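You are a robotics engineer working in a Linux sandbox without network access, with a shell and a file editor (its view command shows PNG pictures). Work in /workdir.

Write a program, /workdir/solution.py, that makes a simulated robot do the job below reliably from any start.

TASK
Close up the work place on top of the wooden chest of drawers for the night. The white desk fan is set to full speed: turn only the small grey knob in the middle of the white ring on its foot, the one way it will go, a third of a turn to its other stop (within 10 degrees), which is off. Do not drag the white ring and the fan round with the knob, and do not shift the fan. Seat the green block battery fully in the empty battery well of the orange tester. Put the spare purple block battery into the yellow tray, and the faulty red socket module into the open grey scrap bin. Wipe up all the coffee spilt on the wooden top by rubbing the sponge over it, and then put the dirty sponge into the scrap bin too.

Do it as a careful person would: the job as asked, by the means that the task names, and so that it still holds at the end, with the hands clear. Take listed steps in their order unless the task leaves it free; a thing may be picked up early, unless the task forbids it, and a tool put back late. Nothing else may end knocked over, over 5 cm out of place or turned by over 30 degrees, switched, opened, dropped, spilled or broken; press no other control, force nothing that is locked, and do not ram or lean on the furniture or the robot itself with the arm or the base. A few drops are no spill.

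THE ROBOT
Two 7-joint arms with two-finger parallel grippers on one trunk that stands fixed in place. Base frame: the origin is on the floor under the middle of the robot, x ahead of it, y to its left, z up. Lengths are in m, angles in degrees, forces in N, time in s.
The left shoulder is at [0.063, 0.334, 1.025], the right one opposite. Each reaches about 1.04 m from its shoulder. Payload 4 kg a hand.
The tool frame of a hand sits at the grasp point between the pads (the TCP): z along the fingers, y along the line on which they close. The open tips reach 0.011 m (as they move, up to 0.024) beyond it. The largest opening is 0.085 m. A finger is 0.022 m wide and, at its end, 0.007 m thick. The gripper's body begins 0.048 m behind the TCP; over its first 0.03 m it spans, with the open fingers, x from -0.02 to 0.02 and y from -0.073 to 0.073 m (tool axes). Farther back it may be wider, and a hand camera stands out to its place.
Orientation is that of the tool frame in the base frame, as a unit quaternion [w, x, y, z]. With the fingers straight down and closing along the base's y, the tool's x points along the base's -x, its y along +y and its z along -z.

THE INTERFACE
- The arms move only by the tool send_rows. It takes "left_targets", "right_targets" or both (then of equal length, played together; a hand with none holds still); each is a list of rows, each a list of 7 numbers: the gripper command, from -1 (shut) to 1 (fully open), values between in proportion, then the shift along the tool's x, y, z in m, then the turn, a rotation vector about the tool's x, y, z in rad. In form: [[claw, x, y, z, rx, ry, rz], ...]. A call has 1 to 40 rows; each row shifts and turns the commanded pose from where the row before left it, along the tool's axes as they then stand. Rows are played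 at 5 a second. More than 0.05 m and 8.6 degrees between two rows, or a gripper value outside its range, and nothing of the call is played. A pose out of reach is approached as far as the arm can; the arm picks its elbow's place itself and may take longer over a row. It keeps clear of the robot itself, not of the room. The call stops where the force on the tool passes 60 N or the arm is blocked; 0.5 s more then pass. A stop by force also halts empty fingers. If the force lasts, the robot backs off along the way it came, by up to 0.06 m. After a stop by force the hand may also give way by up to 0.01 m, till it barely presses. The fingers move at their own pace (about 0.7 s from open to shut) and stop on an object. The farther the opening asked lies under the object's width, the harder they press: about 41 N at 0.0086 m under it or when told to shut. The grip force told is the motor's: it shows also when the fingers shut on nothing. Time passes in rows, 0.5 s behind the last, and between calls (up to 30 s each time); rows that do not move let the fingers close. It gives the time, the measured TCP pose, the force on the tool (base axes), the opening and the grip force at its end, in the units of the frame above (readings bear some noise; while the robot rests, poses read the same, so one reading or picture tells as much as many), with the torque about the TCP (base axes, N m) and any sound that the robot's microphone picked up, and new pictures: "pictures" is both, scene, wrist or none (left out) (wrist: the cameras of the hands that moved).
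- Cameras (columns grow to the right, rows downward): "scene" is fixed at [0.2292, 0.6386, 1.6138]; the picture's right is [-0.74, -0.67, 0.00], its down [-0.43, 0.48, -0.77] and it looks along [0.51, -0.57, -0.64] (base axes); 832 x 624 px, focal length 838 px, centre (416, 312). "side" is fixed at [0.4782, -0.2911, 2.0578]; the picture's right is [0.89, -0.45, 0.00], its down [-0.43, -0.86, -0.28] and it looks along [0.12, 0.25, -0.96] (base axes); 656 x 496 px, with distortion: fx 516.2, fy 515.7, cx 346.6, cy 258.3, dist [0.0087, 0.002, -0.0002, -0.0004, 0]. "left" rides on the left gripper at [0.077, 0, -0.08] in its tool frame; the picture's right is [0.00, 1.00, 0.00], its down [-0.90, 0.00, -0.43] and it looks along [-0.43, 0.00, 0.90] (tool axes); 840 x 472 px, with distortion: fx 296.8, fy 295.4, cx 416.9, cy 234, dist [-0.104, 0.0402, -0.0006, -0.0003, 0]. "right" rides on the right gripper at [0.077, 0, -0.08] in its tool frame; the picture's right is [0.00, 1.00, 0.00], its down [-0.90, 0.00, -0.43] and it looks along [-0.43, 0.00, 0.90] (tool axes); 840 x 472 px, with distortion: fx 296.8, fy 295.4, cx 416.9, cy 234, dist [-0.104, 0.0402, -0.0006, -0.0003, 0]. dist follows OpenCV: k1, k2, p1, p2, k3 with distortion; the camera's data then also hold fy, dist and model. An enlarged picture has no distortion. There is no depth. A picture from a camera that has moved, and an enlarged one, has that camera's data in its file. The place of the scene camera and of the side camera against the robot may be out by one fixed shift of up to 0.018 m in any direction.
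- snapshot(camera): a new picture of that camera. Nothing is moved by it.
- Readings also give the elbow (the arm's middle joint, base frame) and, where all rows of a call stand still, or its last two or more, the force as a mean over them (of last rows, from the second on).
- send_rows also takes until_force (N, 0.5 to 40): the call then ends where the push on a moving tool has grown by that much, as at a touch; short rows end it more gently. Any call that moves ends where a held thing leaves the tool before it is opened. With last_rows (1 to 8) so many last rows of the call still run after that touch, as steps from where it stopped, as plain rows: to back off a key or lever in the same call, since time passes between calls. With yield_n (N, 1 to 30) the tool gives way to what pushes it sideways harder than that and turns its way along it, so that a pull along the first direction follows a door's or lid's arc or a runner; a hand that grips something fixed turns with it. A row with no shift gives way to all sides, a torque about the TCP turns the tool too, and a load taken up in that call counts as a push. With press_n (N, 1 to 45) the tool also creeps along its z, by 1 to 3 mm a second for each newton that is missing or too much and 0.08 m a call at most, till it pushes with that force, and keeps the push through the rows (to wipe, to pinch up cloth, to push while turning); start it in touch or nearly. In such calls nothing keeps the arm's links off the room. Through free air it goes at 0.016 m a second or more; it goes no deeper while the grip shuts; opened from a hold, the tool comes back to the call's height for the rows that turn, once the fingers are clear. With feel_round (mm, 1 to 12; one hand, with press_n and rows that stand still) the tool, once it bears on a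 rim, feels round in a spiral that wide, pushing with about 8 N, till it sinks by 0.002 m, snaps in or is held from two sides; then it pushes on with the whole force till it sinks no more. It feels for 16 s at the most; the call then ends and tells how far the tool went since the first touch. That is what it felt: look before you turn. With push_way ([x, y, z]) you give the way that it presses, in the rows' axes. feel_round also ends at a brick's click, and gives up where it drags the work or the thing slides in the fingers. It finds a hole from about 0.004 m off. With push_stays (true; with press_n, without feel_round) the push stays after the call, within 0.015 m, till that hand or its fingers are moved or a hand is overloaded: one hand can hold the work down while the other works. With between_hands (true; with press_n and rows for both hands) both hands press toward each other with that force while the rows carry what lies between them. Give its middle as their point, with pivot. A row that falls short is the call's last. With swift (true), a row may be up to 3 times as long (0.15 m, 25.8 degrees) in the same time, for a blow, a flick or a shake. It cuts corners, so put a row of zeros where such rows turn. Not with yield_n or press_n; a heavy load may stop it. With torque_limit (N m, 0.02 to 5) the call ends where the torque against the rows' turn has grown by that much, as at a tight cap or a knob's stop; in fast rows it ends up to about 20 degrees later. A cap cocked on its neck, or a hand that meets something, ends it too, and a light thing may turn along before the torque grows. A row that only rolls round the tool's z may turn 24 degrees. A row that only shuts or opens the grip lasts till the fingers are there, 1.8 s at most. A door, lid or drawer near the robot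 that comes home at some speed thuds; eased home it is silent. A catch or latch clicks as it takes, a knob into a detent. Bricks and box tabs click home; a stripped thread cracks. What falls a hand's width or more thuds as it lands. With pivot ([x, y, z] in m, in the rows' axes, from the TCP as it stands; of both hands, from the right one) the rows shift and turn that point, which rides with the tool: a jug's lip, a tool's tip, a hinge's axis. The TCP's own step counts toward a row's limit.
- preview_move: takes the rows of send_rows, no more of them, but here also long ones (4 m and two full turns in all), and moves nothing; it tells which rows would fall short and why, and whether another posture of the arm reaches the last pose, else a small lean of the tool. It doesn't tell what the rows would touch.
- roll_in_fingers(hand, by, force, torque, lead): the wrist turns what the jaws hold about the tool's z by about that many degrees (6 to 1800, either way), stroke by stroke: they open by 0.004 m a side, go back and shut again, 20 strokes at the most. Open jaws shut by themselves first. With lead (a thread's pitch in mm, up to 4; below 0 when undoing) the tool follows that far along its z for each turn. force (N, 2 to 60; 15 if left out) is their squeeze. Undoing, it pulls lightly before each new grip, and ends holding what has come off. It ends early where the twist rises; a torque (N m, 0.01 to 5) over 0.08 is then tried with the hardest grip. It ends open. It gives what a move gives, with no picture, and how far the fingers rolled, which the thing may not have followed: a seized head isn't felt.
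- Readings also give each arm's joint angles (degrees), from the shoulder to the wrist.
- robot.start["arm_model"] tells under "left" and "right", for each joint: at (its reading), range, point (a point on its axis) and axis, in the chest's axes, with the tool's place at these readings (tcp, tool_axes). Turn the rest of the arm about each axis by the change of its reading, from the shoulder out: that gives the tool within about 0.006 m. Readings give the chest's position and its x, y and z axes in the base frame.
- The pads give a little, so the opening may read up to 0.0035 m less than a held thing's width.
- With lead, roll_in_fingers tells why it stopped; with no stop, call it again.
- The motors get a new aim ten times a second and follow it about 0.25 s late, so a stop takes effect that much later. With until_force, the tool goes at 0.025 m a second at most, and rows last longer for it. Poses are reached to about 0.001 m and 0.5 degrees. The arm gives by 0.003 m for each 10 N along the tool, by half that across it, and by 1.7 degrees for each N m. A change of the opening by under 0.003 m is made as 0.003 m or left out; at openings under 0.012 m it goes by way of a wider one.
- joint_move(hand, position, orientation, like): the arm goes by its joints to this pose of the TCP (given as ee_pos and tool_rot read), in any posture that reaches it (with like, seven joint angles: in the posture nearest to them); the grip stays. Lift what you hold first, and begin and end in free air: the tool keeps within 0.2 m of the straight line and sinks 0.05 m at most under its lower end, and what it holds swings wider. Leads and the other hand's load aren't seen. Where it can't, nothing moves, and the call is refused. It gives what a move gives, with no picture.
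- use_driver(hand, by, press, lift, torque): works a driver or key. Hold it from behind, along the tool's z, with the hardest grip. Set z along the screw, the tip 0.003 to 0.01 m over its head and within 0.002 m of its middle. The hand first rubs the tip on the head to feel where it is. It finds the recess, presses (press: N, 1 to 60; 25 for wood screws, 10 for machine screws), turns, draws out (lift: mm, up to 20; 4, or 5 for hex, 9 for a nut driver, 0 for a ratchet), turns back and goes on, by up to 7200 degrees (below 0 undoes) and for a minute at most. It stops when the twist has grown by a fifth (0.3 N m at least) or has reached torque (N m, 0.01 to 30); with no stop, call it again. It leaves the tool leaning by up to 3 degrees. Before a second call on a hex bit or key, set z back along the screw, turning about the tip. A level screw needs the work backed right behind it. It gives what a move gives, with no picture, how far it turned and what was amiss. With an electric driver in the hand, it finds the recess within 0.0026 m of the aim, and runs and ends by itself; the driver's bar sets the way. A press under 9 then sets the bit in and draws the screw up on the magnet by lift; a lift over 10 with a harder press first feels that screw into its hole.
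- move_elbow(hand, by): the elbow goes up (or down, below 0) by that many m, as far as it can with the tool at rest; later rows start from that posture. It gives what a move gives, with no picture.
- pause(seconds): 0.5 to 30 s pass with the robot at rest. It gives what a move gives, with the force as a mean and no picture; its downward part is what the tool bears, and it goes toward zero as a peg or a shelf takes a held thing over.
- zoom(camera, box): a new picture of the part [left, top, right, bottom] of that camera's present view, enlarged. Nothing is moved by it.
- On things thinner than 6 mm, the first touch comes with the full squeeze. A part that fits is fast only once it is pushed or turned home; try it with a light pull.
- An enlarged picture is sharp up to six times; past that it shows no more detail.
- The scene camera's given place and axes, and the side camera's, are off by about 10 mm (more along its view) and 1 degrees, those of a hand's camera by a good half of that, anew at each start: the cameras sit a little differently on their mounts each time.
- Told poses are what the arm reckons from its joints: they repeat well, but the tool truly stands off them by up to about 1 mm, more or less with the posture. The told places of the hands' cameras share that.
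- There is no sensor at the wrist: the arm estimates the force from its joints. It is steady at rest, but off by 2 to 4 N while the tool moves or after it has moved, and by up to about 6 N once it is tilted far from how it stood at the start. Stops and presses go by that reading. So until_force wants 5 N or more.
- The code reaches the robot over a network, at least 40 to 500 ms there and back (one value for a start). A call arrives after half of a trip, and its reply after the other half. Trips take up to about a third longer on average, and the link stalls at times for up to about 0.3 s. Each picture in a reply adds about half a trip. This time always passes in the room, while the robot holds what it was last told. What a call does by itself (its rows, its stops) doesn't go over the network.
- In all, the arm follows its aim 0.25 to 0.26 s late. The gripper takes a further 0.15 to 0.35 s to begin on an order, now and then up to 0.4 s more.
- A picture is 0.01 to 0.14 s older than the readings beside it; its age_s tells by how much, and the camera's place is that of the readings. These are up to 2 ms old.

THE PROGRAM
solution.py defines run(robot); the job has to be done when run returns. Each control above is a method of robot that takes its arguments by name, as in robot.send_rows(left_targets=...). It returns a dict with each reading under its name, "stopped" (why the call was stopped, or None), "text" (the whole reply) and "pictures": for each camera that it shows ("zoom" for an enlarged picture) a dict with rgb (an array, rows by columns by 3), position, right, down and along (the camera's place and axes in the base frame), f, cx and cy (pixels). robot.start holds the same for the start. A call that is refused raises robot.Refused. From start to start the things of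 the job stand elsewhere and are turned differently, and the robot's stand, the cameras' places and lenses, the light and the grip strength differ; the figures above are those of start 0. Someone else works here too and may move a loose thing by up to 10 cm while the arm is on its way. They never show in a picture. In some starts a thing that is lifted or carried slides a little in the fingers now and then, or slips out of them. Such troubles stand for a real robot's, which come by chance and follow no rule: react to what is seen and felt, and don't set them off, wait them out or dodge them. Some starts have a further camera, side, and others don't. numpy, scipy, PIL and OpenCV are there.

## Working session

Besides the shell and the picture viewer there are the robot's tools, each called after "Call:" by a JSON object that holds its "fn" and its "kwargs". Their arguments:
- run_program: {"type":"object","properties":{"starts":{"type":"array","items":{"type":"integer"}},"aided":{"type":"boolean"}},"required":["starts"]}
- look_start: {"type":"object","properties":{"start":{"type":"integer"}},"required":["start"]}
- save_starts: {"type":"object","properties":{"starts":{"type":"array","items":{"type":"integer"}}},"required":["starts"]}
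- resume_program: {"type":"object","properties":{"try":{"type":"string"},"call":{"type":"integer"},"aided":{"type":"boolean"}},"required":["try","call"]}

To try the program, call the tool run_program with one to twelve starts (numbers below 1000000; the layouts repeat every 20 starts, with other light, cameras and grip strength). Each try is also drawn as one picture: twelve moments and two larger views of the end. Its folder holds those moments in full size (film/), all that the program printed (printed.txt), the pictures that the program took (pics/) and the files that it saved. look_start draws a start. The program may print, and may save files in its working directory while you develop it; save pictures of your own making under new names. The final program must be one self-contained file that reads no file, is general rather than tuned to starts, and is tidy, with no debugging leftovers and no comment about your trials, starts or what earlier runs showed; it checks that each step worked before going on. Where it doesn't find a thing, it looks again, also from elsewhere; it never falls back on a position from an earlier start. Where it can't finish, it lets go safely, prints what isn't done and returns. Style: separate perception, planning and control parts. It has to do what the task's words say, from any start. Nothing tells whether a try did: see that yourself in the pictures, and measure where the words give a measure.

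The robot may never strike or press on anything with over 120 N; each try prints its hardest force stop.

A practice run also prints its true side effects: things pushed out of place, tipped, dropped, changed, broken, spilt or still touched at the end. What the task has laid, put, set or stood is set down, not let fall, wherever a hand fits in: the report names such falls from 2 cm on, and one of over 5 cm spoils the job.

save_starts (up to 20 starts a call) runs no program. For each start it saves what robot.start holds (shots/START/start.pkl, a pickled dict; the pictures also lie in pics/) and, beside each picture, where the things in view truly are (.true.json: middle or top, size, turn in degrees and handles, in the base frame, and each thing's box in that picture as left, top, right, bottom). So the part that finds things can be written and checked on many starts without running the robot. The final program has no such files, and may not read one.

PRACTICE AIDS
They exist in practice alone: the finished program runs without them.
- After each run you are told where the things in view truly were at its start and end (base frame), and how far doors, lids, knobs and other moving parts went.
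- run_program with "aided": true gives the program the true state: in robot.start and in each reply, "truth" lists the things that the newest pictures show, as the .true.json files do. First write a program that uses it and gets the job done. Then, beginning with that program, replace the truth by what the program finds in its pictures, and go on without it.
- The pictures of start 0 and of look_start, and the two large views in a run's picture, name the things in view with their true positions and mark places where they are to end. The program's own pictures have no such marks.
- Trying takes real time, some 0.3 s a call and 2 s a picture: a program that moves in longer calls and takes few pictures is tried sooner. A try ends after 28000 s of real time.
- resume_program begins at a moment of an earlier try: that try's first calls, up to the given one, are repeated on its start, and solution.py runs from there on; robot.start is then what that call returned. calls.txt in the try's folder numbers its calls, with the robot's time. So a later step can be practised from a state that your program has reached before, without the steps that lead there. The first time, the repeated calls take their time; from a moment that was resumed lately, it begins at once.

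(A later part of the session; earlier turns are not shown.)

Call:
{"fn": "run_program", "kwargs": {"starts": [240,253,255,249,242,244,246,247,254,256], "aided": true}}

```text
start 240: the program ran to its end; ended at 389 s after 235 calls; force stops 0; side effects: none; picture: runs/038_start240/film.png
truly, at the start (base frame, m): desk fan speed dial middle [0.697, -0.413, 0.887], turned to 120.0 degrees (shut 0.0, open 120.0); block battery middle [0.578, -0.325, 0.848], turned 152.0 degrees; battery well top [0.681, -0.115, 0.86], turned 180.0 degrees; block battery middle [0.761, -0.236, 0.848], turned 14.0 degrees; parts tray middle [0.84, -0.07, 0.848], turned -90.0 degrees; socket module middle [0.596, 0.055, 0.849], turned -31.0 degrees; scrap bin middle [0.868, 0.187, 0.902], turned -162.0 degrees; sponge middle [0.671, 0.314, 0.856]; tester switch middle [0.624, -0.074, 0.881], slid to 0.0 (shut 0.0, open 0.016)
truly, at the end (base frame, m): desk fan speed dial middle [0.697, -0.413, 0.887], turned to 0.2 degrees (shut 0.0, open 120.0); block battery middle [0.677, -0.114, 0.868], turned -180.0 degrees; battery well top [0.677, -0.116, 0.86], turned 179.0 degrees; block battery middle [0.865, -0.063, 0.85], turned 88.0 degrees; parts tray middle [0.84, -0.07, 0.848], turned -90.0 degrees; socket module middle [0.905, 0.174, 0.853], turned -31.0 degrees; scrap bin middle [0.868, 0.187, 0.902], turned -162.0 degrees; sponge middle [0.866, 0.217, 0.867]; desk fan vanes middle [0.724, -0.421, 1.105], turned to 493180.6 degrees (shut 0.0, open 180.0); kitchen scale tare button middle [0.584, 0.415, 0.859], slid to -0.0 (shut 0.0, open 0.002); desk fan middle [0.765, -0.431, 1.039], turned -105.0 degrees; kitchen scale middle [0.67, 0.47,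 0.849], turned -90.0 degrees; tester switch middle [0.621, -0.074, 0.881], slid to 0.0 (shut 0.0, open 0.016); continuity tester middle [0.647, -0.09, 0.861], turned 179.0 degrees
truly, parts that move: desk fan speed dial turns from 0 (shut) to 120 (open) degrees: 120 at the start, 0.2 to 120 on the way, 0.2 at the end; tester switch slides from 0 (shut) to 16 (open) mm: 0 at the start, 0 to 0 on the way, 0 at the end; desk fan vanes turns from 0 (shut) to 180 (open) degrees: 109324 at the start, 109324 to 493181 on the way, 493181 at the end; kitchen scale tare button slides from 0 (shut) to 2 (open) mm: -0 at the start, -0 to -0 on the way, -0 at the end; top left drawer unit drawer slides from 0 (shut) to 353 (open) mm: 0 at the start, 0 to 0 on the way, 0 at the end; silver terminal screw turns from 0 (shut) to 720 (open) degrees: 0 at the start, 0 to 0 on the way, 0 at the end; brass terminal screw turns from 0 (shut) to 720 (open) degrees: 0 at the start, 0 to 0 on the way, 0 at the end; top right drawer unit drawer slides from 0 (shut) to 353 (open) mm: 0 at the start, 0 to 0 on the way, 0 at the end

start 253: the program ran to its end; ended at 427 s after 259 calls; force stops 0; side effects: none; picture: runs/038_start253/film.png
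truly, at the start (base frame, m): desk fan speed dial middle [0.697, -0.363, 0.887], turned to 120.0 degrees (shut 0.0, open 120.0); block battery middle [0.668, -0.175, 0.848], turned -19.0 degrees; battery well top [0.681, -0.065, 0.86], turned 180.0 degrees; block battery middle [0.742, -0.187, 0.848], turned -18.0 degrees; parts tray middle [0.84, -0.02, 0.848], turned -90.0 degrees; socket module middle [0.655, 0.079, 0.849], turned 106.0 degrees; scrap bin middle [0.868, 0.231, 0.902], turned -6.0 degrees; sponge middle [0.687, 0.357, 0.856]
truly, at the end (base frame, m): desk fan speed dial middle [0.697, -0.363, 0.887], turned to 0.0 degrees (shut 0.0, open 120.0); block battery middle [0.681, -0.065, 0.868], turned 180.0 degrees; battery well top [0.681, -0.065, 0.86], turned 180.0 degrees; block battery middle [0.853, -0.044, 0.85], turned 13.0 degrees; parts tray middle [0.84, -0.02, 0.848], turned -90.0 degrees; socket module middle [0.909, 0.27, 0.853], turned 127.0 degrees; scrap bin middle [0.869, 0.23, 0.902], turned -6.0 degrees; sponge middle [0.879, 0.232, 0.869]; desk fan vanes middle [0.724, -0.371, 1.105], turned to 531301.3 degrees (shut 0.0, open 180.0); kitchen scale tare button middle [0.584, 0.465, 0.859], slid to -0.0 (shut 0.0, open 0.002); desk fan middle [0.764, -0.382, 1.039], turned -105.0 degrees; kitchen scale middle [0.67, 0.52, 0.849], turned -90.0 degrees
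truly, parts that move: desk fan speed dial turns from 0 (shut) to 120 (open) degrees: 120 at the start, -0 to 120 on the way, 0 at the end; desk fan vanes turns from 0 (shut) to 180 (open) degrees: 110335 at the start, 110335 to 531301 on the way, 531301 at the end; kitchen scale tare button slides from 0 (shut) to 2 (open) mm: -0 at the start, -0 to -0 on the way, -0 at the end; tester switch slides from 0 (shut) to 16 (open) mm: 0 at the start, 0 to 0 on the way, 0 at the end; brass terminal screw turns from 0 (shut) to 720 (open) degrees: 0 at the start, 0 to 0 on the way, 0 at the end; silver terminal screw turns from 0 (shut) to 720 (open) degrees: 0 at the start, 0 to 0 on the way, 0 at the end; top left drawer unit drawer slides from 0 (shut) to 353 (open) mm: 0 at the start, 0 to 0 on the way, 0 at the end; top right drawer unit drawer slides from 0 (shut) to 353 (open) mm: 0 at the start, 0 to 0 on the way, 0 at the end

start 255: the program ran to its end; ended at 431 s after 262 calls; force stops 0; side effects: none; picture: runs/038_start255/film.png
truly, at the start (base frame, m): desk fan speed dial middle [0.697, -0.413, 0.887], turned to 120.0 degrees (shut 0.0, open 120.0); block battery middle [0.562, -0.379, 0.848], turned -86.0 degrees; battery well top [0.681, -0.115, 0.86], turned 180.0 degrees; block battery middle [0.737, -0.224, 0.848], turned 168.0 degrees; parts tray middle [0.84, -0.07, 0.848], turned -90.0 degrees; socket module middle [0.597, 0.179, 0.849], turned 106.0 degrees; scrap bin middle [0.849, 0.175, 0.902], turned -13.0 degrees; sponge middle [0.685, 0.294, 0.856]; kitchen scale tare button middle [0.584, 0.415, 0.859], slid to -0.0 (shut 0.0, open 0.002); tester switch middle [0.624, -0.074, 0.881], slid to 0.0 (shut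 0.0, open 0.016)
truly, at the end (base frame, m): desk fan speed dial middle [0.697, -0.413, 0.887], turned to 0.0 degrees (shut 0.0, open 120.0); block battery middle [0.679, -0.116, 0.868], turned 180.0 degrees; battery well top [0.679, -0.116, 0.86], turned 180.0 degrees; block battery middle [0.852, -0.095, 0.85], turned -132.0 degrees; parts tray middle [0.84, -0.07, 0.848], turned -90.0 degrees; socket module middle [0.876, 0.151, 0.853], turned 37.0 degrees; scrap bin middle [0.849, 0.175, 0.902], turned -13.0 degrees; sponge middle [0.854, 0.175, 0.872]; desk fan vanes middle [0.724, -0.421, 1.105], turned to 525876.3 degrees (shut 0.0, open 180.0); kitchen scale tare button middle [0.584, 0.415, 0.859], slid to -0.0 (shut 0.0, open 0.002); desk fan middle [0.764, -0.432, 1.039], turned -105.0 degrees; kitchen scale middle [0.67, 0.47, 0.849], turned -90.0 degrees; tester switch middle [0.623, -0.074, 0.881], slid to 0.0 (shut 0.0, open 0.016); continuity tester middle [0.648, -0.09, 0.861], turned 180.0 degrees
truly, parts that move: desk fan speed dial turns from 0 (shut) to 120 (open) degrees: 120 at the start, -0 to 120 on the way, 0 at the end; kitchen scale tare button slides from 0 (shut) to 2 (open) mm: -0 at the start, -0 to -0 on the way, -0 at the end; tester switch slides from 0 (shut) to 16 (open) mm: 0 at the start, 0 to 0 on the way, 0 at the end; desk fan vanes turns from 0 (shut) to 180 (open) degrees: 109577 at the start, 109577 to 525876 on the way, 525876 at the end; top left drawer unit drawer slides from 0 (shut) to 353 (open) mm: 0 at the start, 0 to 0 on the way, 0 at the end; silver terminal screw turns from 0 (shut) to 720 (open) degrees: 0 at the start, 0 to 0 on the way, 0 at the end; brass terminal screw turns from 0 (shut) to 720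 (open) degrees: 0 at the start, 0 to 0 on the way, 0 at the end; top right drawer unit drawer slides from 0 (shut) to 353 (open) mm: 0 at the start, 0 to 0 on the way, 0 at the end

start 249: the program ran to its end; ended at 411 s after 314 calls; force stops 0; side effects: none; picture: runs/038_start249/film.png
truly, at the start (base frame, m): desk fan speed dial middle [0.697, -0.363, 0.887], turned to 120.0 degrees (shut 0.0, open 120.0); block battery middle [0.639, -0.133, 0.848], turned 117.0 degrees; battery well top [0.681, -0.065, 0.86], turned 180.0 degrees; block battery middle [0.762, -0.178, 0.848], turned 24.0 degrees; parts tray middle [0.84, -0.02, 0.848], turned -90.0 degrees; socket module middle [0.575, 0.092, 0.849], turned -80.0 degrees; scrap bin middle [0.828, 0.271, 0.902], turned -176.0 degrees; sponge middle [0.604, 0.285, 0.856]; tester switch middle [0.624, -0.024, 0.881], slid to 0.0 (shut 0.0, open 0.016)
truly, at the end (base frame, m): desk fan speed dial middle [0.697, -0.363, 0.887], turned to 0.0 degrees (shut 0.0, open 120.0); block battery middle [0.68, -0.068, 0.872], turned 180.0 degrees; battery well top [0.679, -0.066, 0.86], turned 179.0 degrees; block battery middle [0.859, -0.014, 0.85], turned 98.0 degrees; parts tray middle [0.84, -0.02, 0.848], turned -90.0 degrees; socket module middle [0.856, 0.237, 0.853], turned -47.0 degrees; scrap bin middle [0.828, 0.271, 0.902], turned -176.0 degrees; sponge middle [0.835, 0.289, 0.868]; desk fan vanes middle [0.724, -0.371, 1.105], turned to 459030.6 degrees (shut 0.0, open 180.0); kitchen scale tare button middle [0.584, 0.465, 0.859], slid to -0.0 (shut 0.0, open 0.002); desk fan middle [0.765, -0.382, 1.039], turned -105.0 degrees; kitchen scale middle [0.67, 0.52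, 0.849], turned -90.0 degrees
truly, parts that move: desk fan speed dial turns from 0 (shut) to 120 (open) degrees: 120 at the start, -0 to 120 on the way, 0 at the end; tester switch slides from 0 (shut) to 16 (open) mm: 0 at the start, 0 to 0 on the way, 0 at the end; desk fan vanes turns from 0 (shut) to 180 (open) degrees: 109493 at the start, 109493 to 459031 on the way, 459031 at the end; kitchen scale tare button slides from 0 (shut) to 2 (open) mm: -0 at the start, -0 to -0 on the way, -0 at the end; silver terminal screw turns from 0 (shut) to 720 (open) degrees: 0 at the start, 0 to 0 on the way, 0 at the end; brass terminal screw turns from 0 (shut) to 720 (open) degrees: 0 at the start, 0 to 0 on the way, 0 at the end; top left drawer unit drawer slides from 0 (shut) to 353 (open) mm: 0 at the start, 0 to 0 on the way, 0 at the end; top right drawer unit drawer slides from 0 (shut) to 353 (open) mm: 0 at the start, 0 to 0 on the way, 0 at the end
Not done: seat the green battery in the tester (no way was found to take the green battery).

start 242: the program ran to its end; ended at 362 s after 247 calls; force stops 0; side effects: none; picture: runs/038_start242/film.png
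truly, at the start (base frame, m): desk fan speed dial middle [0.747, -0.413, 0.887], turned to 120.0 degrees (shut 0.0, open 120.0); block battery middle [0.617, -0.373, 0.848], turned -159.0 degrees; battery well top [0.731, -0.115, 0.86], turned 180.0 degrees; block battery middle [0.778, -0.237, 0.848], turned -23.0 degrees; parts tray middle [0.89, -0.07, 0.848], turned -90.0 degrees; socket module middle [0.612, 0.055, 0.849], turned -114.0 degrees; scrap bin middle [0.916, 0.137, 0.902], turned 4.0 degrees; sponge middle [0.629, 0.271, 0.856]; tester switch middle [0.674, -0.074, 0.881], slid to 0.0 (shut 0.0, open 0.016)
truly, at the end (base frame, m): desk fan speed dial middle [0.747, -0.413, 0.887], turned to 0.3 degrees (shut 0.0, open 120.0); block battery middle [0.728, -0.116, 0.868], turned 180.0 degrees; battery well top [0.728, -0.116, 0.86], turned 179.0 degrees; block battery middle [0.904, -0.094, 0.85], turned 37.0 degrees; parts tray middle [0.89, -0.07, 0.848], turned -90.0 degrees; socket module middle [0.964, 0.102, 0.853], turned 9.0 degrees; scrap bin middle [0.916, 0.137, 0.902], turned 4.0 degrees; sponge middle [0.894, 0.117, 0.885]; desk fan vanes middle [0.774, -0.421, 1.105], turned to 467726.7 degrees (shut 0.0, open 180.0); kitchen scale tare button middle [0.634, 0.415, 0.859], slid to -0.0 (shut 0.0, open 0.002); kitchen scale middle [0.72, 0.47, 0.849], turned -90.0 degrees; desk fan middle [0.815, -0.432, 1.039], turned -105.0 degrees; tester switch middle [0.672, -0.074, 0.881], slid to -0.0 (shut 0.0, open 0.016)
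truly, parts that move: desk fan speed dial turns from 0 (shut) to 120 (open) degrees: 120 at the start, 0.3 to 120 on the way, 0.3 at the end; tester switch slides from 0 (shut) to 16 (open) mm: 0 at the start, 0 to 0 on the way, -0 at the end; desk fan vanes turns from 0 (shut) to 180 (open) degrees: 103722 at the start, 103722 to 467727 on the way, 467727 at the end; kitchen scale tare button slides from 0 (shut) to 2 (open) mm: -0 at the start, -0 to -0 on the way, -0 at the end; top left drawer unit drawer slides from 0 (shut) to 353 (open) mm: 0 at the start, 0 to 0 on the way, 0 at the end; silver terminal screw turns from 0 (shut) to 720 (open) degrees: 0 at the start, 0 to 0 on the way, 0 at the end; brass terminal screw turns from 0 (shut) to 720 (open) degrees: 0 at the start, 0 to 0 on the way, 0 at the end; top right drawer unit drawer slides from 0 (shut) to 353 (open) mm: 0 at the start, 0 to 0 on the way, 0 at the end

start 244: the program ran to its end; ended at 298 s after 227 calls; force stops 0; side effects: none; picture: runs/038_start244/film.png
truly, at the start (base frame, m): desk fan speed dial middle [0.697, -0.413, 0.887], turned to 120.0 degrees (shut 0.0, open 120.0); block battery middle [0.582, -0.229, 0.848], turned 175.0 degrees; battery well top [0.681, -0.115, 0.86], turned 180.0 degrees; block battery middle [0.661, -0.205, 0.848], turned 170.0 degrees; parts tray middle [0.84, -0.07, 0.848], turned -90.0 degrees; socket module middle [0.68, 0.028, 0.849], turned -158.0 degrees; scrap bin middle [0.865, 0.145, 0.902], turned -98.0 degrees; sponge middle [0.58, 0.284, 0.856]; tester switch middle [0.624, -0.074, 0.881], slid to 0.0 (shut 0.0, open 0.016)
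truly, at the end (base frame, m): desk fan speed dial middle [0.697, -0.413, 0.887], turned to 0.3 degrees (shut 0.0, open 120.0); block battery middle [0.679, -0.116, 0.868], turned -180.0 degrees; battery well top [0.679, -0.116, 0.86], turned 180.0 degrees; block battery middle [0.829, -0.098, 0.85], turned 155.0 degrees; parts tray middle [0.84, -0.07, 0.848], turned -90.0 degrees; socket module middle [0.88, 0.122, 0.853], turned 140.0 degrees; scrap bin middle [0.865, 0.145, 0.902], turned -98.0 degrees; sponge middle [0.89, 0.145, 0.874]; desk fan vanes middle [0.724, -0.421, 1.105], turned to 437627.3 degrees (shut 0.0, open 180.0); kitchen scale tare button middle [0.584, 0.415, 0.859], slid to -0.0 (shut 0.0, open 0.002); desk fan middle [0.765, -0.432, 1.039], turned -105.0 degrees; kitchen scale middle [0.67, 0.47, 0.849], turned -90.0 degrees; tester switch middle [0.623, -0.074, 0.881], slid to 0.0 (shut 0.0, open 0.016); continuity tester middle [0.648, -0.091, 0.861], turned 180.0 degrees
truly, parts that move: desk fan speed dial turns from 0 (shut) to 120 (open) degrees: 120 at the start, 0.3 to 120 on the way, 0.3 at the end; tester switch slides from 0 (shut) to 16 (open) mm: 0 at the start, 0 to 0 on the way, 0 at the end; desk fan vanes turns from 0 (shut) to 180 (open) degrees: 109114 at the start, 109114 to 437627 on the way, 437627 at the end; kitchen scale tare button slides from 0 (shut) to 2 (open) mm: -0 at the start, -0 to -0 on the way, -0 at the end; top left drawer unit drawer slides from 0 (shut) to 353 (open) mm: 0 at the start, 0 to 0 on the way, 0 at the end; brass terminal screw turns from 0 (shut) to 720 (open) degrees: 0 at the start, 0 to 0 on the way, 0 at the end; silver terminal screw turns from 0 (shut) to 720 (open) degrees: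 0 at the start, 0 to 0 on the way, 0 at the end; top right drawer unit drawer slides from 0 (shut) to 353 (open) mm: 0 at the start, 0 to 0 on the way, 0 at the end

start 246: the program ran to its end; ended at 469 s after 301 calls; force stops 0; side effects: socket module was let fall 2 cm into its place; picture: runs/038_start246/film.png
truly, at the start (base frame, m): desk fan speed dial middle [0.747, -0.413, 0.887], turned to 120.0 degrees (shut 0.0, open 120.0); block battery middle [0.615, -0.35, 0.848], turned 5.0 degrees; battery well top [0.731, -0.115, 0.86], turned 180.0 degrees; block battery middle [0.609, -0.237, 0.848], turned -55.0 degrees; parts tray middle [0.89, -0.07, 0.848], turned -90.0 degrees; socket module middle [0.758, -0.201, 0.849], turned 77.0 degrees; scrap bin middle [0.956, 0.163, 0.902], turned 177.0 degrees; sponge middle [0.664, 0.292, 0.856]; tester switch middle [0.674, -0.074, 0.881], slid to 0.0 (shut 0.0, open 0.016)
truly, at the end (base frame, m): desk fan speed dial middle [0.747, -0.413, 0.887], turned to 0.0 degrees (shut 0.0, open 120.0); block battery middle [0.729, -0.116, 0.868], turned 180.0 degrees; battery well top [0.729, -0.115, 0.86], turned 179.0 degrees; block battery middle [0.904, -0.094, 0.85], turned 36.0 degrees; parts tray middle [0.89, -0.07, 0.848], turned -90.0 degrees; socket module middle [0.926, 0.192, 0.854], turned -11.0 degrees; scrap bin middle [0.956, 0.163, 0.902], turned 177.0 degrees; sponge middle [0.971, 0.172, 0.891]; desk fan vanes middle [0.774, -0.421, 1.105], turned to 503399.2 degrees (shut 0.0, open 180.0); kitchen scale tare button middle [0.634, 0.415, 0.859], slid to -0.0 (shut 0.0, open 0.002); kitchen scale middle [0.72, 0.47, 0.849], turned -90.0 degrees; desk fan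 middle [0.815, -0.431, 1.039], turned -105.0 degrees; tester switch middle [0.673, -0.074, 0.881], slid to 0.0 (shut 0.0, open 0.016)
truly, parts that move: desk fan speed dial turns from 0 (shut) to 120 (open) degrees: 120 at the start, -0 to 120 on the way, 0 at the end; tester switch slides from 0 (shut) to 16 (open) mm: 0 at the start, 0 to 0 on the way, 0 at the end; desk fan vanes turns from 0 (shut) to 180 (open) degrees: 107134 at the start, 107134 to 503399 on the way, 503399 at the end; kitchen scale tare button slides from 0 (shut) to 2 (open) mm: -0 at the start, -0 to -0 on the way, -0 at the end; top left drawer unit drawer slides from 0 (shut) to 353 (open) mm: 0 at the start, 0 to 0 on the way, 0 at the end; top right drawer unit drawer slides from 0 (shut) to 353 (open) mm: 0 at the start, 0 to 0 on the way, 0 at the end; silver terminal screw turns from 0 (shut) to 720 (open) degrees: 0 at the start, 0 to 0 on the way, 0 at the end; brass terminal screw turns from 0 (shut) to 720 (open) degrees: 0 at the start, 0 to 0 on the way, -0 at the end

start 247: the program ran to its end; ended at 426 s after 286 calls; force stops 0; side effects: socket module was let fall 2 cm into its place; picture: runs/038_start247/film.png
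truly, at the start (base frame, m): desk fan speed dial middle [0.697, -0.413, 0.887], turned to 120.0 degrees (shut 0.0, open 120.0); block battery middle [0.727, -0.006, 0.848], turned 6.0 degrees; battery well top [0.681, -0.115, 0.86], turned 180.0 degrees; block battery middle [0.799, -0.232, 0.848], turned -121.0 degrees; parts tray middle [0.84, -0.07, 0.848], turned -90.0 degrees; socket module middle [0.658, -0.004, 0.849], turned 32.0 degrees; scrap bin middle [0.903, 0.165, 0.902], turned -170.0 degrees; sponge middle [0.629, 0.306, 0.856]
truly, at the end (base frame, m): desk fan speed dial middle [0.697, -0.413, 0.887], turned to 0.3 degrees (shut 0.0, open 120.0); block battery middle [0.679, -0.116, 0.868], turned 180.0 degrees; battery well top [0.68, -0.115, 0.86], turned 180.0 degrees; block battery middle [0.858, -0.058, 0.85], turned -75.0 degrees; parts tray middle [0.84, -0.07, 0.848], turned -90.0 degrees; socket module middle [0.916, 0.147, 0.853], turned 106.0 degrees; scrap bin middle [0.903, 0.165, 0.902], turned -170.0 degrees; sponge middle [0.926, 0.163, 0.878]; desk fan vanes middle [0.724, -0.421, 1.105], turned to 491916.5 degrees (shut 0.0, open 180.0); kitchen scale tare button middle [0.584, 0.415, 0.859], slid to -0.0 (shut 0.0, open 0.002); desk fan middle [0.764, -0.432, 1.039], turned -105.0 degrees; kitchen scale middle [0.67, 0.47, 0.849], turned -90.0 degrees; tester switch middle [0.623, -0.074, 0.881], slid to 0.0 (shut 0.0, open 0.016); continuity tester middle [0.649, -0.09, 0.861], turned 180.0 degrees
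truly, parts that move: desk fan speed dial turns from 0 (shut) to 120 (open) degrees: 120 at the start, 0.3 to 120 on the way, 0.3 at the end; desk fan vanes turns from 0 (shut) to 180 (open) degrees: 108524 at the start, 108524 to 491916 on the way, 491916 at the end; tester switch slides from 0 (shut) to 16 (open) mm: 0 at the start, 0 to 0 on the way, 0 at the end; kitchen scale tare button slides from 0 (shut) to 2 (open) mm: -0 at the start, -0 to -0 on the way, -0 at the end; top left drawer unit drawer slides from 0 (shut) to 353 (open) mm: 0 at the start, 0 to 0 on the way, 0 at the end; brass terminal screw turns from 0 (shut) to 720 (open) degrees: 0 at the start, 0 to 0 on the way, 0 at the end; silver terminal screw turns from 0 (shut) to 720 (open) degrees: 0 at the start, 0 to 0 on the way, 0 at the end; top right drawer unit drawer slides from 0 (shut) to 353 (open) mm: 0 at the start, 0 to 0 on the way, 0 at the end

start 254: the program ran to its end; ended at 348 s after 258 calls; force stops 0; side effects: none; picture: runs/038_start254/film.png
truly, at the start (base frame, m): desk fan speed dial middle [0.747, -0.413, 0.887], turned to 120.0 degrees (shut 0.0, open 120.0); block battery middle [0.621, -0.286, 0.848], turned -155.0 degrees; battery well top [0.731, -0.115, 0.86], turned 180.0 degrees; block battery middle [0.734, -0.225, 0.848], turned -4.0 degrees; parts tray middle [0.89, -0.07, 0.848], turned -90.0 degrees; socket module middle [0.704, 0.026, 0.849], turned 118.0 degrees; scrap bin middle [0.95, 0.277, 0.902], turned -11.0 degrees; sponge middle [0.665, 0.315, 0.856]; tester switch middle [0.674, -0.074, 0.881], slid to 0.0 (shut 0.0, open 0.016)
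truly, at the end (base frame, m): desk fan speed dial middle [0.747, -0.413, 0.887], turned to 0.0 degrees (shut 0.0, open 120.0); block battery middle [0.728, -0.115, 0.868], turned -180.0 degrees; battery well top [0.728, -0.116, 0.86], turned 179.0 degrees; block battery middle [0.902, -0.048, 0.85], turned -34.0 degrees; parts tray middle [0.89, -0.07, 0.848], turned -90.0 degrees; socket module middle [0.992, 0.251, 0.853], turned -13.0 degrees; scrap bin middle [0.95, 0.277, 0.902], turned -11.0 degrees; sponge middle [0.956, 0.271, 0.891]; desk fan vanes middle [0.774, -0.421, 1.105], turned to 441859.6 degrees (shut 0.0, open 180.0); kitchen scale tare button middle [0.634, 0.415, 0.859], slid to -0.0 (shut 0.0, open 0.002); kitchen scale middle [0.72, 0.47, 0.849], turned -90.0 degrees; desk fan middle [0.814, -0.432, 1.039], turned -105.0 degrees
truly, parts that move: desk fan speed dial turns from 0 (shut) to 120 (open) degrees: 120 at the start, -0 to 120 on the way, 0 at the end; tester switch slides from 0 (shut) to 16 (open) mm: 0 at the start, 0 to 0 on the way, 0 at the end; desk fan vanes turns from 0 (shut) to 180 (open) degrees: 108903 at the start, 108903 to 441860 on the way, 441860 at the end; kitchen scale tare button slides from 0 (shut) to 2 (open) mm: -0 at the start, -0 to -0 on the way, -0 at the end; top left drawer unit drawer slides from 0 (shut) to 353 (open) mm: 0 at the start, 0 to 0 on the way, 0 at the end; brass terminal screw turns from 0 (shut) to 720 (open) degrees: 0 at the start, 0 to 0 on the way, 0 at the end; silver terminal screw turns from 0 (shut) to 720 (open) degrees: 0 at the start, 0 to 0 on the way, 0 at the end; top right drawer unit drawer slides from 0 (shut) to 353 (open) mm: 0 at the start, 0 to 0 on the way,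 0 at the end

start 256: the program ran to its end; ended at 314 s after 228 calls; force stops 0; side effects: red module was dropped, not set down; socket module was let fall 7 cm into its place; picture: runs/038_start256/film.png
truly, at the start (base frame, m): desk fan speed dial middle [0.697, -0.413, 0.887], turned to 120.0 degrees (shut 0.0, open 120.0); block battery middle [0.579, -0.288, 0.848], turned -99.0 degrees; battery well top [0.681, -0.115, 0.86], turned 180.0 degrees; block battery middle [0.703, -0.209, 0.848], turned 9.0 degrees; parts tray middle [0.84, -0.07, 0.848], turned -90.0 degrees; socket module middle [0.839, 0.035, 0.849], turned 44.0 degrees; scrap bin middle [0.892, 0.216, 0.902], turned 3.0 degrees; sponge middle [0.668, 0.289, 0.856]; kitchen scale tare button middle [0.584, 0.415, 0.859], slid to -0.0 (shut 0.0, open 0.002); tester switch middle [0.624, -0.074, 0.881], slid to 0.0 (shut 0.0, open 0.016)
truly, at the end (base frame, m): desk fan speed dial middle [0.697, -0.413, 0.887], turned to 0.0 degrees (shut 0.0, open 120.0); block battery middle [0.679, -0.117, 0.868], turned -179.0 degrees; battery well top [0.679, -0.116, 0.86], turned 179.0 degrees; block battery middle [0.852, -0.045, 0.85], turned -51.0 degrees; parts tray middle [0.84, -0.07, 0.848], turned -90.0 degrees; socket module middle [0.837, 0.222, 0.854], turned -26.0 degrees; scrap bin middle [0.882, 0.211, 0.902], turned 4.0 degrees; sponge middle [0.903, 0.233, 0.882]; desk fan vanes middle [0.724, -0.421, 1.105], turned to 452931.2 degrees (shut 0.0, open 180.0); kitchen scale tare button middle [0.584, 0.415, 0.859], slid to -0.0 (shut 0.0, open 0.002); desk fan middle [0.765, -0.432, 1.039], turned -105.0 degrees; kitchen scale middle [0.67, 0.47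, 0.849], turned -90.0 degrees; tester switch middle [0.623, -0.074, 0.881], slid to 0.0 (shut 0.0, open 0.016); continuity tester middle [0.648, -0.09, 0.861], turned 179.0 degrees
truly, parts that move: desk fan speed dial turns from 0 (shut) to 120 (open) degrees: 120 at the start, 0 to 120 on the way, 0 at the end; kitchen scale tare button slides from 0 (shut) to 2 (open) mm: -0 at the start, -0 to -0 on the way, -0 at the end; tester switch slides from 0 (shut) to 16 (open) mm: 0 at the start, 0 to 0 on the way, 0 at the end; desk fan vanes turns from 0 (shut) to 180 (open) degrees: 110040 at the start, 110040 to 452931 on the way, 452931 at the end; top left drawer unit drawer slides from 0 (shut) to 353 (open) mm: 0 at the start, 0 to 0 on the way, 0 at the end; silver terminal screw turns from 0 (shut) to 720 (open) degrees: 0 at the start, 0 to 0 on the way, -0 at the end; brass terminal screw turns from 0 (shut) to 720 (open) degrees: 0 at the start, 0 to 0 on the way, -0 at the end; top right drawer unit drawer slides from 0 (shut) to 353 (open) mm: 0 at the start, 0 to 0 on the way, 0 at the end
```

```bash
cd /workdir && grep -hE 'rides|CLINGS' runs/038_*/log.txt | awk '{printf "%s/%s ", $4,$5} END{print ""}'; echo; awk '/===== seat the/{f=1} /===== put the purple/{f=0} f' runs/038_start249/log.txt | grep -v relocate | sed -E 's/\[ *-?[0-9]+( +-?[0-9]+){6}\]//' | cut -c1-190 | head -120
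```

```text
0.75/0.63 20.51/1.55 5.93/1.28 6.9/1.76 0.26/0.14 0.1/0.02 61.72/8.21 193.81/44.73 6.16/1.48 6.19/1.78 0.3/0.26 0.06/0.02 13.05/3.59 12.41/5.24 61.42/127.25 [0.901,/0.196, 46.78/50.02 0.59/0.22 7.78/1.27 7.23/1.51 13.27/2.33 17.28/1.35 10.34/1.04 7.85/0.91 14.57/3.32 17.38/1.11 2.96/0.46 3.09/0.43 0.23/0.25 0.1/0.12 11.79/2.66 15.04/2.37 40.59/4.21 20.81/1.65 25.46/26.09 38.28/3.01 

[110|70] ===== seat the green battery in the tester
[110|70] plan green battery IntoWell right w26 p7 sk0 L7 c4 f0 at [ 0.68  -0.065  0.904]
[113|72]    . send r 11 [ 0.6341 -0.1236  0.9433]  [-2.1, -0.9, -0.3] 0.0464 0.1 
[114|73]    . send r 1 [ 0.6339 -0.1241  0.9445]  [-3.0, -0.1, -0.9] 0.0464 0.1 
[114|74] seen green battery ('err', array([ 0.3, -0.9,  1. ]), 0.2, 'tilt', 0)
[115|75]    . send r 3 [ 0.6366 -0.1298  0.9047]  [-1.3, -0.5, -0.4] 0.0464 0.1 
[115|76] seen green battery ('err', array([ 0.3, -1.1,  1. ]), -0.2, 'tilt', 0)
[118|77]    . send r 8 [ 0.6381 -0.1328  0.8744]  [0.1, -0.2, 0.6] 0.0464 0.1 
[118|78] seen green battery ('err', array([ 0.5, -1.3,  1. ]), 0.3, 'tilt', 0)
[120|79]    . send r 1 [ 0.6381 -0.1326  0.8749]  [0.1, -0.4, 0.7] 0.026 34.2 
[121|82]    . send r 3 [ 0.638  -0.1326  0.8866]  [-1.7, -0.6, -0.4] 0.026 34.1 
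[123|83]    . send r 4 [ 0.6362 -0.1293  0.9165]  [-0.7, 0.3, -1.2] 0.026 34.8 
[126|85]    . send r 15 [ 0.6721 -0.0656  0.988 ]  [-0.9, -0.3, 0.5] 0.026 34.6 
[126|86] seen tester ('err', array([ 1.5, -0.7, -3. ]), -0.2, 'tilt', 0)
[126|87] zoomed ('err', array([ 1.3, -0.6, -3. ]), -0.0, 'tilt', 0)
[126|89]    find_held [0. 0. 0.] 0.76 0.76
[126|89] held (array([-1.1,  0.5,  0.5]), 'tilt', 0, 0)
[130|91]    . send r 3 [ 0.6801 -0.0663  0.9287]  [-0.3, -0.4, 0.7] 0.026 34.6 
[131|92]    . send r 4 [ 0.6784 -0.0656  0.916 ]  [-1.0, 0.1, 0.0] 0.026 34.7 
[132|93]    . send r 2 [ 0.6792 -0.066   0.9092]  [-2.2, -1.4, -0.4] 0.026 34.3 
[133|94]    . send r 2 [ 0.6737 -0.0668  0.9092]  [0.7, -0.5, -1.4] 0.026 34.4 
[135|95]    . send r 4 [ 0.6788 -0.0661  0.9048]  [-1.3, -0.9, 0.5] 0.026 34.5 
[135|97]    find_held [0. 0. 0.] 0.76 0.76
[135|97] held (array([-0.9, -0.1,  1.3]), 'tilt', 0, 0)
[135|97] well 0.0 (array([ 1.5, -0.5,  0.9]), array([ 0. ,  0.1, -0.3])) [-4.6555 -4.6461 -4.5557 -4.5464]
[135|98] release True (array([-1.5, -0.5,  0.9]), array([ 0. ,  0.1, -0.3])) fall 0 {'centre': [0.68, -0.066, 0.878], 'yaw': 179.0, 'tilt': 0, 'foot_top_z': [0.869, 0.887]}
[138|99]    . send r 1 [ 0.6776 -0.0669  0.9035]  [-3.1, 0.2, -0.4] 0.032 0.1 
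[140|100]    . send r 2 [ 0.6801 -0.0662  0.9284]  [-1.1, 0.5, -0.3] 0.032 0.0 
[140|101] after {'centre': [0.68, -0.067, 0.872], 'yaw': -180.0, 'tilt': 9, 'foot_top_z': [0.86, 0.884]}
[141|102]    . send r 1 [ 0.6802 -0.0662  0.9284]  [-1.1, 0.7, 0.1] 0.0 35.4 
[143|104]    . send r 6 [ 0.7059 -0.0662  0.9245]  [-0.2, -0.2, -0.6] 0.0 35.1 
[145|105]    . send r 8 [ 0.7063 -0.0654  0.9088]  [-0.5, 0.7, 0.0] 0.0 35.1 STOP stopped in row 8 (right hand): the force on the tool changed by as much as was asked; the commanded pose now
[146|106]    . send r 3 [ 0.7057 -0.0667  0.9243]  [-0.3, 0.0, -0.3] 0.0 35.9 
[148|108]    . send r 6 [ 0.6734 -0.0664  0.924 ]  [0.5, -0.2, -0.4] 0.0 35.6 
[149|109]    . send r 1 [ 0.6744 -0.0657  0.9249]  [-0.3, 0.2, 0.3] 0.0 35.3 
[151|110]    . send r 8 [ 0.6747 -0.0657  0.9043]  [-2.0, -0.7, 1.1] 0.0 35.2 STOP stopped in row 8 (right hand): the force on the tool changed by as much as was asked; the commanded pose no
[153|111]    . send r 3 [ 0.6735 -0.0653  0.925 ]  [-0.5, -1.3, -2.4] 0.0 35.8 
[153|112] probe [5.9858 1.4858] {'centre': [0.68, -0.067, 0.872], 'yaw': -180.0, 'tilt': 9, 'foot_top_z': [0.86, 0.884]}
[154|113]    . send r 1 [ 0.6736 -0.0654  0.9245]  [-0.5, -1.2, -2.3] 0.0 35.7 
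[155|114]    . send r 1 [ 0.6736 -0.0654  0.9252]  [-0.8, -0.9, -1.5] 0.0848 0.0 
[157|116]    . send r 5 [ 0.6146 -0.0586  1.0613]  [0.0, 0.5, 1.3] 0.0848 0.1 
[157|117] search green battery 1 ('err', array([-0.9, -0.2, -3. ]), 0.3, 'tilt', 9)
[160|119]    . send r 5 [ 0.5444 -0.0264  1.0558]  [-0.6, -0.7, 1.9] 0.0848 0.0 
[160|120] search green battery 2 ('err', array([-0.7, -0.2, -3. ]), -0.5, 'tilt', 9)
[160|120] plan green battery NONE
[160|120] TROUBLE no way was found to take the green battery
[163|122]    . send r 5 [ 0.6058 -0.0379  1.0606]  [-1.9, 0.5, 0.4] 0.0848 0.0 
[163|123] search green battery 1 ('err', array([-2.4, -0. , 12. ]), -0.0, 'tilt', 9)
[166|125]    . send r 8 [ 0.5929 -0.0736  1.08  ]  [-1.3, -0.5, 0.6] 0.0848 0.0 
[166|126] search green battery 2 ('err', array([-0.8,  0.1, -3. ]), 0.7, 'tilt', 9)
[169|127]    . send r 1 [ 0.593  -0.0736  1.0797]  [-1.3, -0.6, 0.5] 0.0 35.0 
[171|129]    . send r 10 [ 0.7054 -0.0652  0.9239]  [0.0, -1.0, 0.7] 0.0 35.1 
[174|130]    . send r 8 [ 0.7058 -0.0643  0.9083]  [-0.2, -0.5, 2.0] 0.0 35.7 STOP stopped in row 8 (right hand): the force on the tool changed by as much as was asked; the commanded pose no
[175|131]    . send r 3 [ 0.7053 -0.0666  0.9247]  [-0.7, 0.6, -2.0] 0.0 35.0 
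[176|133]    . send r 2 [ 0.6739 -0.0671  0.9249]  [0.0, 0.3, -0.5] 0.0 35.8 
[177|134]    . send r 1 [ 0.674  -0.0655  0.9246]  [-0.8, 0.3, -1.6] 0.0 35.1 
[179|135]    . send r 8 [ 0.6739 -0.0651  0.9042]  [-1.2, -0.6, 1.9] 0.0 35.5 STOP stopped in row 8 (right hand): the force on the tool changed by as much as was asked; the commanded pose no
[180|136]    . send r 3 [ 0.6732 -0.0663  0.9247]  [1.2, -0.8, -1.4] 0.0 36.4 
[180|137] probe [5.4858 1.3858] {'centre': [0.68, -0.068, 0.872], 'yaw': 180.0, 'tilt': 9, 'foot_top_z': [0.86, 0.884]}
[181|138]    . send r 1 [ 0.6733 -0.0664  0.925 ]  [1.2, -0.7, -1.2] 0.0 35.9 
[183|139]    . send r 1 [ 0.6733 -0.0664  0.9249]  [1.1, -0.8, -1.3] 0.0852 0.0 
[185|141]    . send r 5 [ 0.6135 -0.0595  1.0608]  [-1.2, -0.9, -0.1] 0.0852 0.1 
[186|142]    . send r 1 [ 0.6145 -0.0591  1.0603]  [-1.7, -0.8, -0.2] 0.0852 0.1 
[186|143] search green battery 1 ('err', array([-0.8,  0.6, -3. ]), -0.6, 'tilt', 9)
[188|145]    . send r 5 [ 0.5448 -0.0257  1.0561]  [1.0, -1.2, 0.2] 0.0852 0.1 
[188|146] search green battery 2 ('err', array([-0.7,  0.6, -3. ]), -1.1, 'tilt', 9)
[188|146] plan green battery NONE
[188|146] TROUBLE no way was found to take the green battery
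[191|148]    . send r 5 [ 0.6063 -0.0373  1.0607]  [-0.4, -1.7, -1.5] 0.0852 0.2 
[191|149] search green battery 1 ('err', array([-2.4,  0.9, 12. ]), -0.3, 'tilt', 9)
[194|151]    . send r 8 [ 0.5932 -0.0734  1.0793]  [-0.9, -0.3, 0.6] 0.0852 0.1 
[194|152] search green battery 2 ('err', array([-0.9,  1. , -3. ]), 0.4, 'tilt', 9)
[197|153]    . send r 1 [ 0.5932 -0.0733  1.0791]  [-1.1, -0.5, 0.4] 0.0 35.7 
[200|155]    . send r 10 [ 0.7058 -0.0658  0.9229]  [-1.4, 0.4, -0.1] 0.0 35.3 
[201|156]    . send r 1 [ 0.7058 -0.0659  0.9258]  [-0.5, -0.8, 0.4] 0.0 35.3 
[203|157]    . send r 8 [ 0.7058 -0.0647  0.9088]  [1.2, -0.3, 1.7] 0.0 35.7 STOP stopped in row 8 (right hand): the force on the tool changed by as much as was asked; the commanded pose now
[204|158]    . send r 3 [ 0.7054 -0.0667  0.9242]  [-0.8, -0.4, -1.3] 0.0 35.2 
[205|160]    . send r 2 [ 0.6735 -0.0664  0.9251]  [0.3, 0.1, 1.0] 0.0 34.8 
[208|161]    . send r 8 [ 0.6738 -0.0661  0.9041]  [-0.5, -0.9, 2.3] 0.0 35.3 STOP stopped in row 8 (right hand): the force on the tool changed by as much as was asked; the commanded pose no
[209|162]    . send r 3 [ 0.6743 -0.0663  0.9243]  [-1.8, 0.7, -1.3] 0.0 35.2 
[209|163] probe [5.9858 1.2858] {'centre': [0.68, -0.068, 0.872], 'yaw': 180.0, 'tilt': 9, 'foot_top_z': [0.86, 0.884]}
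[210|164]    . send r 1 [ 0.6744 -0.066   0.9257]  [-0.2, 0.5, -1.8] 0.0 35.4 
[211|165]    . send r 1 [ 0.6745 -0.0661  0.9245]  [-0.1, 0.5, -1.8] 0.0852 0.0 
[213|167]    . send r 5 [ 0.6147 -0.059   1.0614]  [-0.8, -0.3, -0.6] 0.0852 0.0 
[213|168] search green battery 1 ('err', array([-1.2,  0.9, -3. ]), 0.1, 'tilt', 9)
[216|170]    . send r 5 [ 0.5445 -0.0255  1.0555]  [0.1, 0.5, -1.2] 0.0852 0.0 
[216|171] search green battery 2 ('err', array([-0.8,  0.7, -3. ]), -1.2, 'tilt', 9)
[216|171] plan green battery NONE
[216|171] TROUBLE no way was found to take the green battery
```

```bash
cd /workdir && awk '/===== put the red/{f=1} /===== wipe/{f=0} f' runs/038_start256/log.txt | grep -v relocate | cut -c1-220 | head -60
```

```text
[188|143] ===== put the red module into the scrap bin
[188|143] plan red module OntoTable right w22 p45 sk0 L45 c41 f0 at [0.726 0.028 0.869]
[195|145]    . send l 19 [0.4895 0.4202 1.1108] [-4 17 12 74 -4 89 15] [-1.0, -3.4, 2.3] 0.0367 0.0 
[199|147]    . send r 15 [ 0.7966 -0.0088  0.9184] [  8  53 -15  67 -25  24  52] [-0.6, -0.8, -0.2] 0.0421 0.0 
[199|148] seen red module ('err', array([ 1.1, -0. ,  0.6]), -0.1, 'tilt', 0)
[200|149]    . send r 3 [0.8166 0.0121 0.8904] [ 12  57 -12  61 -25  23  49] [-0.3, -0.4, -0.3] 0.0421 0.2 
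[200|150] seen red module ('err', array([ 0.9, -1. ,  0.6]), 0.5, 'tilt', 0)
[203|151]    . send r 8 [0.8312 0.0251 0.8686] [ 13  62 -12  56 -25  24  48] [0.2, 1.2, 1.0] 0.0421 0.1 
[203|152] seen red module ('err', array([ 0.8, -1. ,  0.6]), 0.3, 'tilt', 0)
[205|153]    . send r 1 [0.8312 0.0251 0.869 ] [ 13  62 -12  56 -25  24  48] [0.2, 1.2, 1.0] 0.0219 32.0 
[206|154]    . send r 3 [0.8313 0.0255 0.8806] [ 14  61 -11  56 -24  26  48] [0.3, -1.5, -1.5] 0.0219 32.2 
[207|155]    . send r 3 [0.816  0.0101 0.9024] [ 12  56 -13  61 -24  25  48] [0.3, 0.4, 0.0] 0.0219 32.5 
[211|157]    . send r 14 [0.6864 0.0433 0.9509] [ 72  62  64  64 -18  49 -53] [2.2, 0.3, 1.7] 0.0219 32.5 
[213|158]    . move r 0 [0.6866 0.0431 0.9511] [ 57  52  23  63  30  51 -81] [1.5, -1.1, -0.3] 0.0219 32.3 
[213|159] NOTICED green battery (array([ 47.6, -32.2,   0. ]), array([  0. ,   0. , 113.1])) ('err', array([0.2, 1.3, 0.6]), -2.7, 'tilt', 0)
[213|159] plan on IntoBin right w22 p45 sk0 L54 c147 f78 at [0.87  0.198 0.948]
[218|161]    . send r 14 [0.8497 0.1848 1.0283] [ 30  65 -12  25  13  37 -20] [1.0, -1.0, 0.0] 0.0219 32.1 
[218|162] seen scrap bin ('err', array([-2.2, -1.3,  0.6]), 0.2, 'tilt', 0)
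[220|164]    . send r 7 [0.8636 0.1939 1.0172] [ 32  71 -13  12  12  43 -18] [0.6, -0.2, 1.0] 0.0219 32.2 
[224|165]    . send r 18 [0.87   0.1974 0.9476] [ 31  74 -12  19  12  34 -19] [1.2, -0.3, 0.2] 0.0219 31.9 
[224|166] release True (array([-0.3, -0.8, -0.2]), array([ 0.1, -0.3,  0.1])) fall 78 {'centre': [0.881, 0.208, 0.93], 'yaw': 22.0, 'tilt': 16, 'foot_top_z': [0.916, 0.945]}
[225|167]    . send r 1 [0.8699 0.1975 0.9476] [ 31  74 -12  19  12  34 -19] [0.9, -0.5, 0.1] 0.0332 0.0 
[227|168]    . send r 5 [0.8635 0.1933 1.0166] [ 32  71 -12  13  12  43 -18] [1.0, 0.2, -0.8] 0.0332 0.0 
[227|169] after {'centre': [0.849, 0.238, 0.854], 'yaw': -13.0, 'tilt': 180, 'foot_top_z': [0.844, 0.863]}
[227|170]    in bin red module 0.45
```

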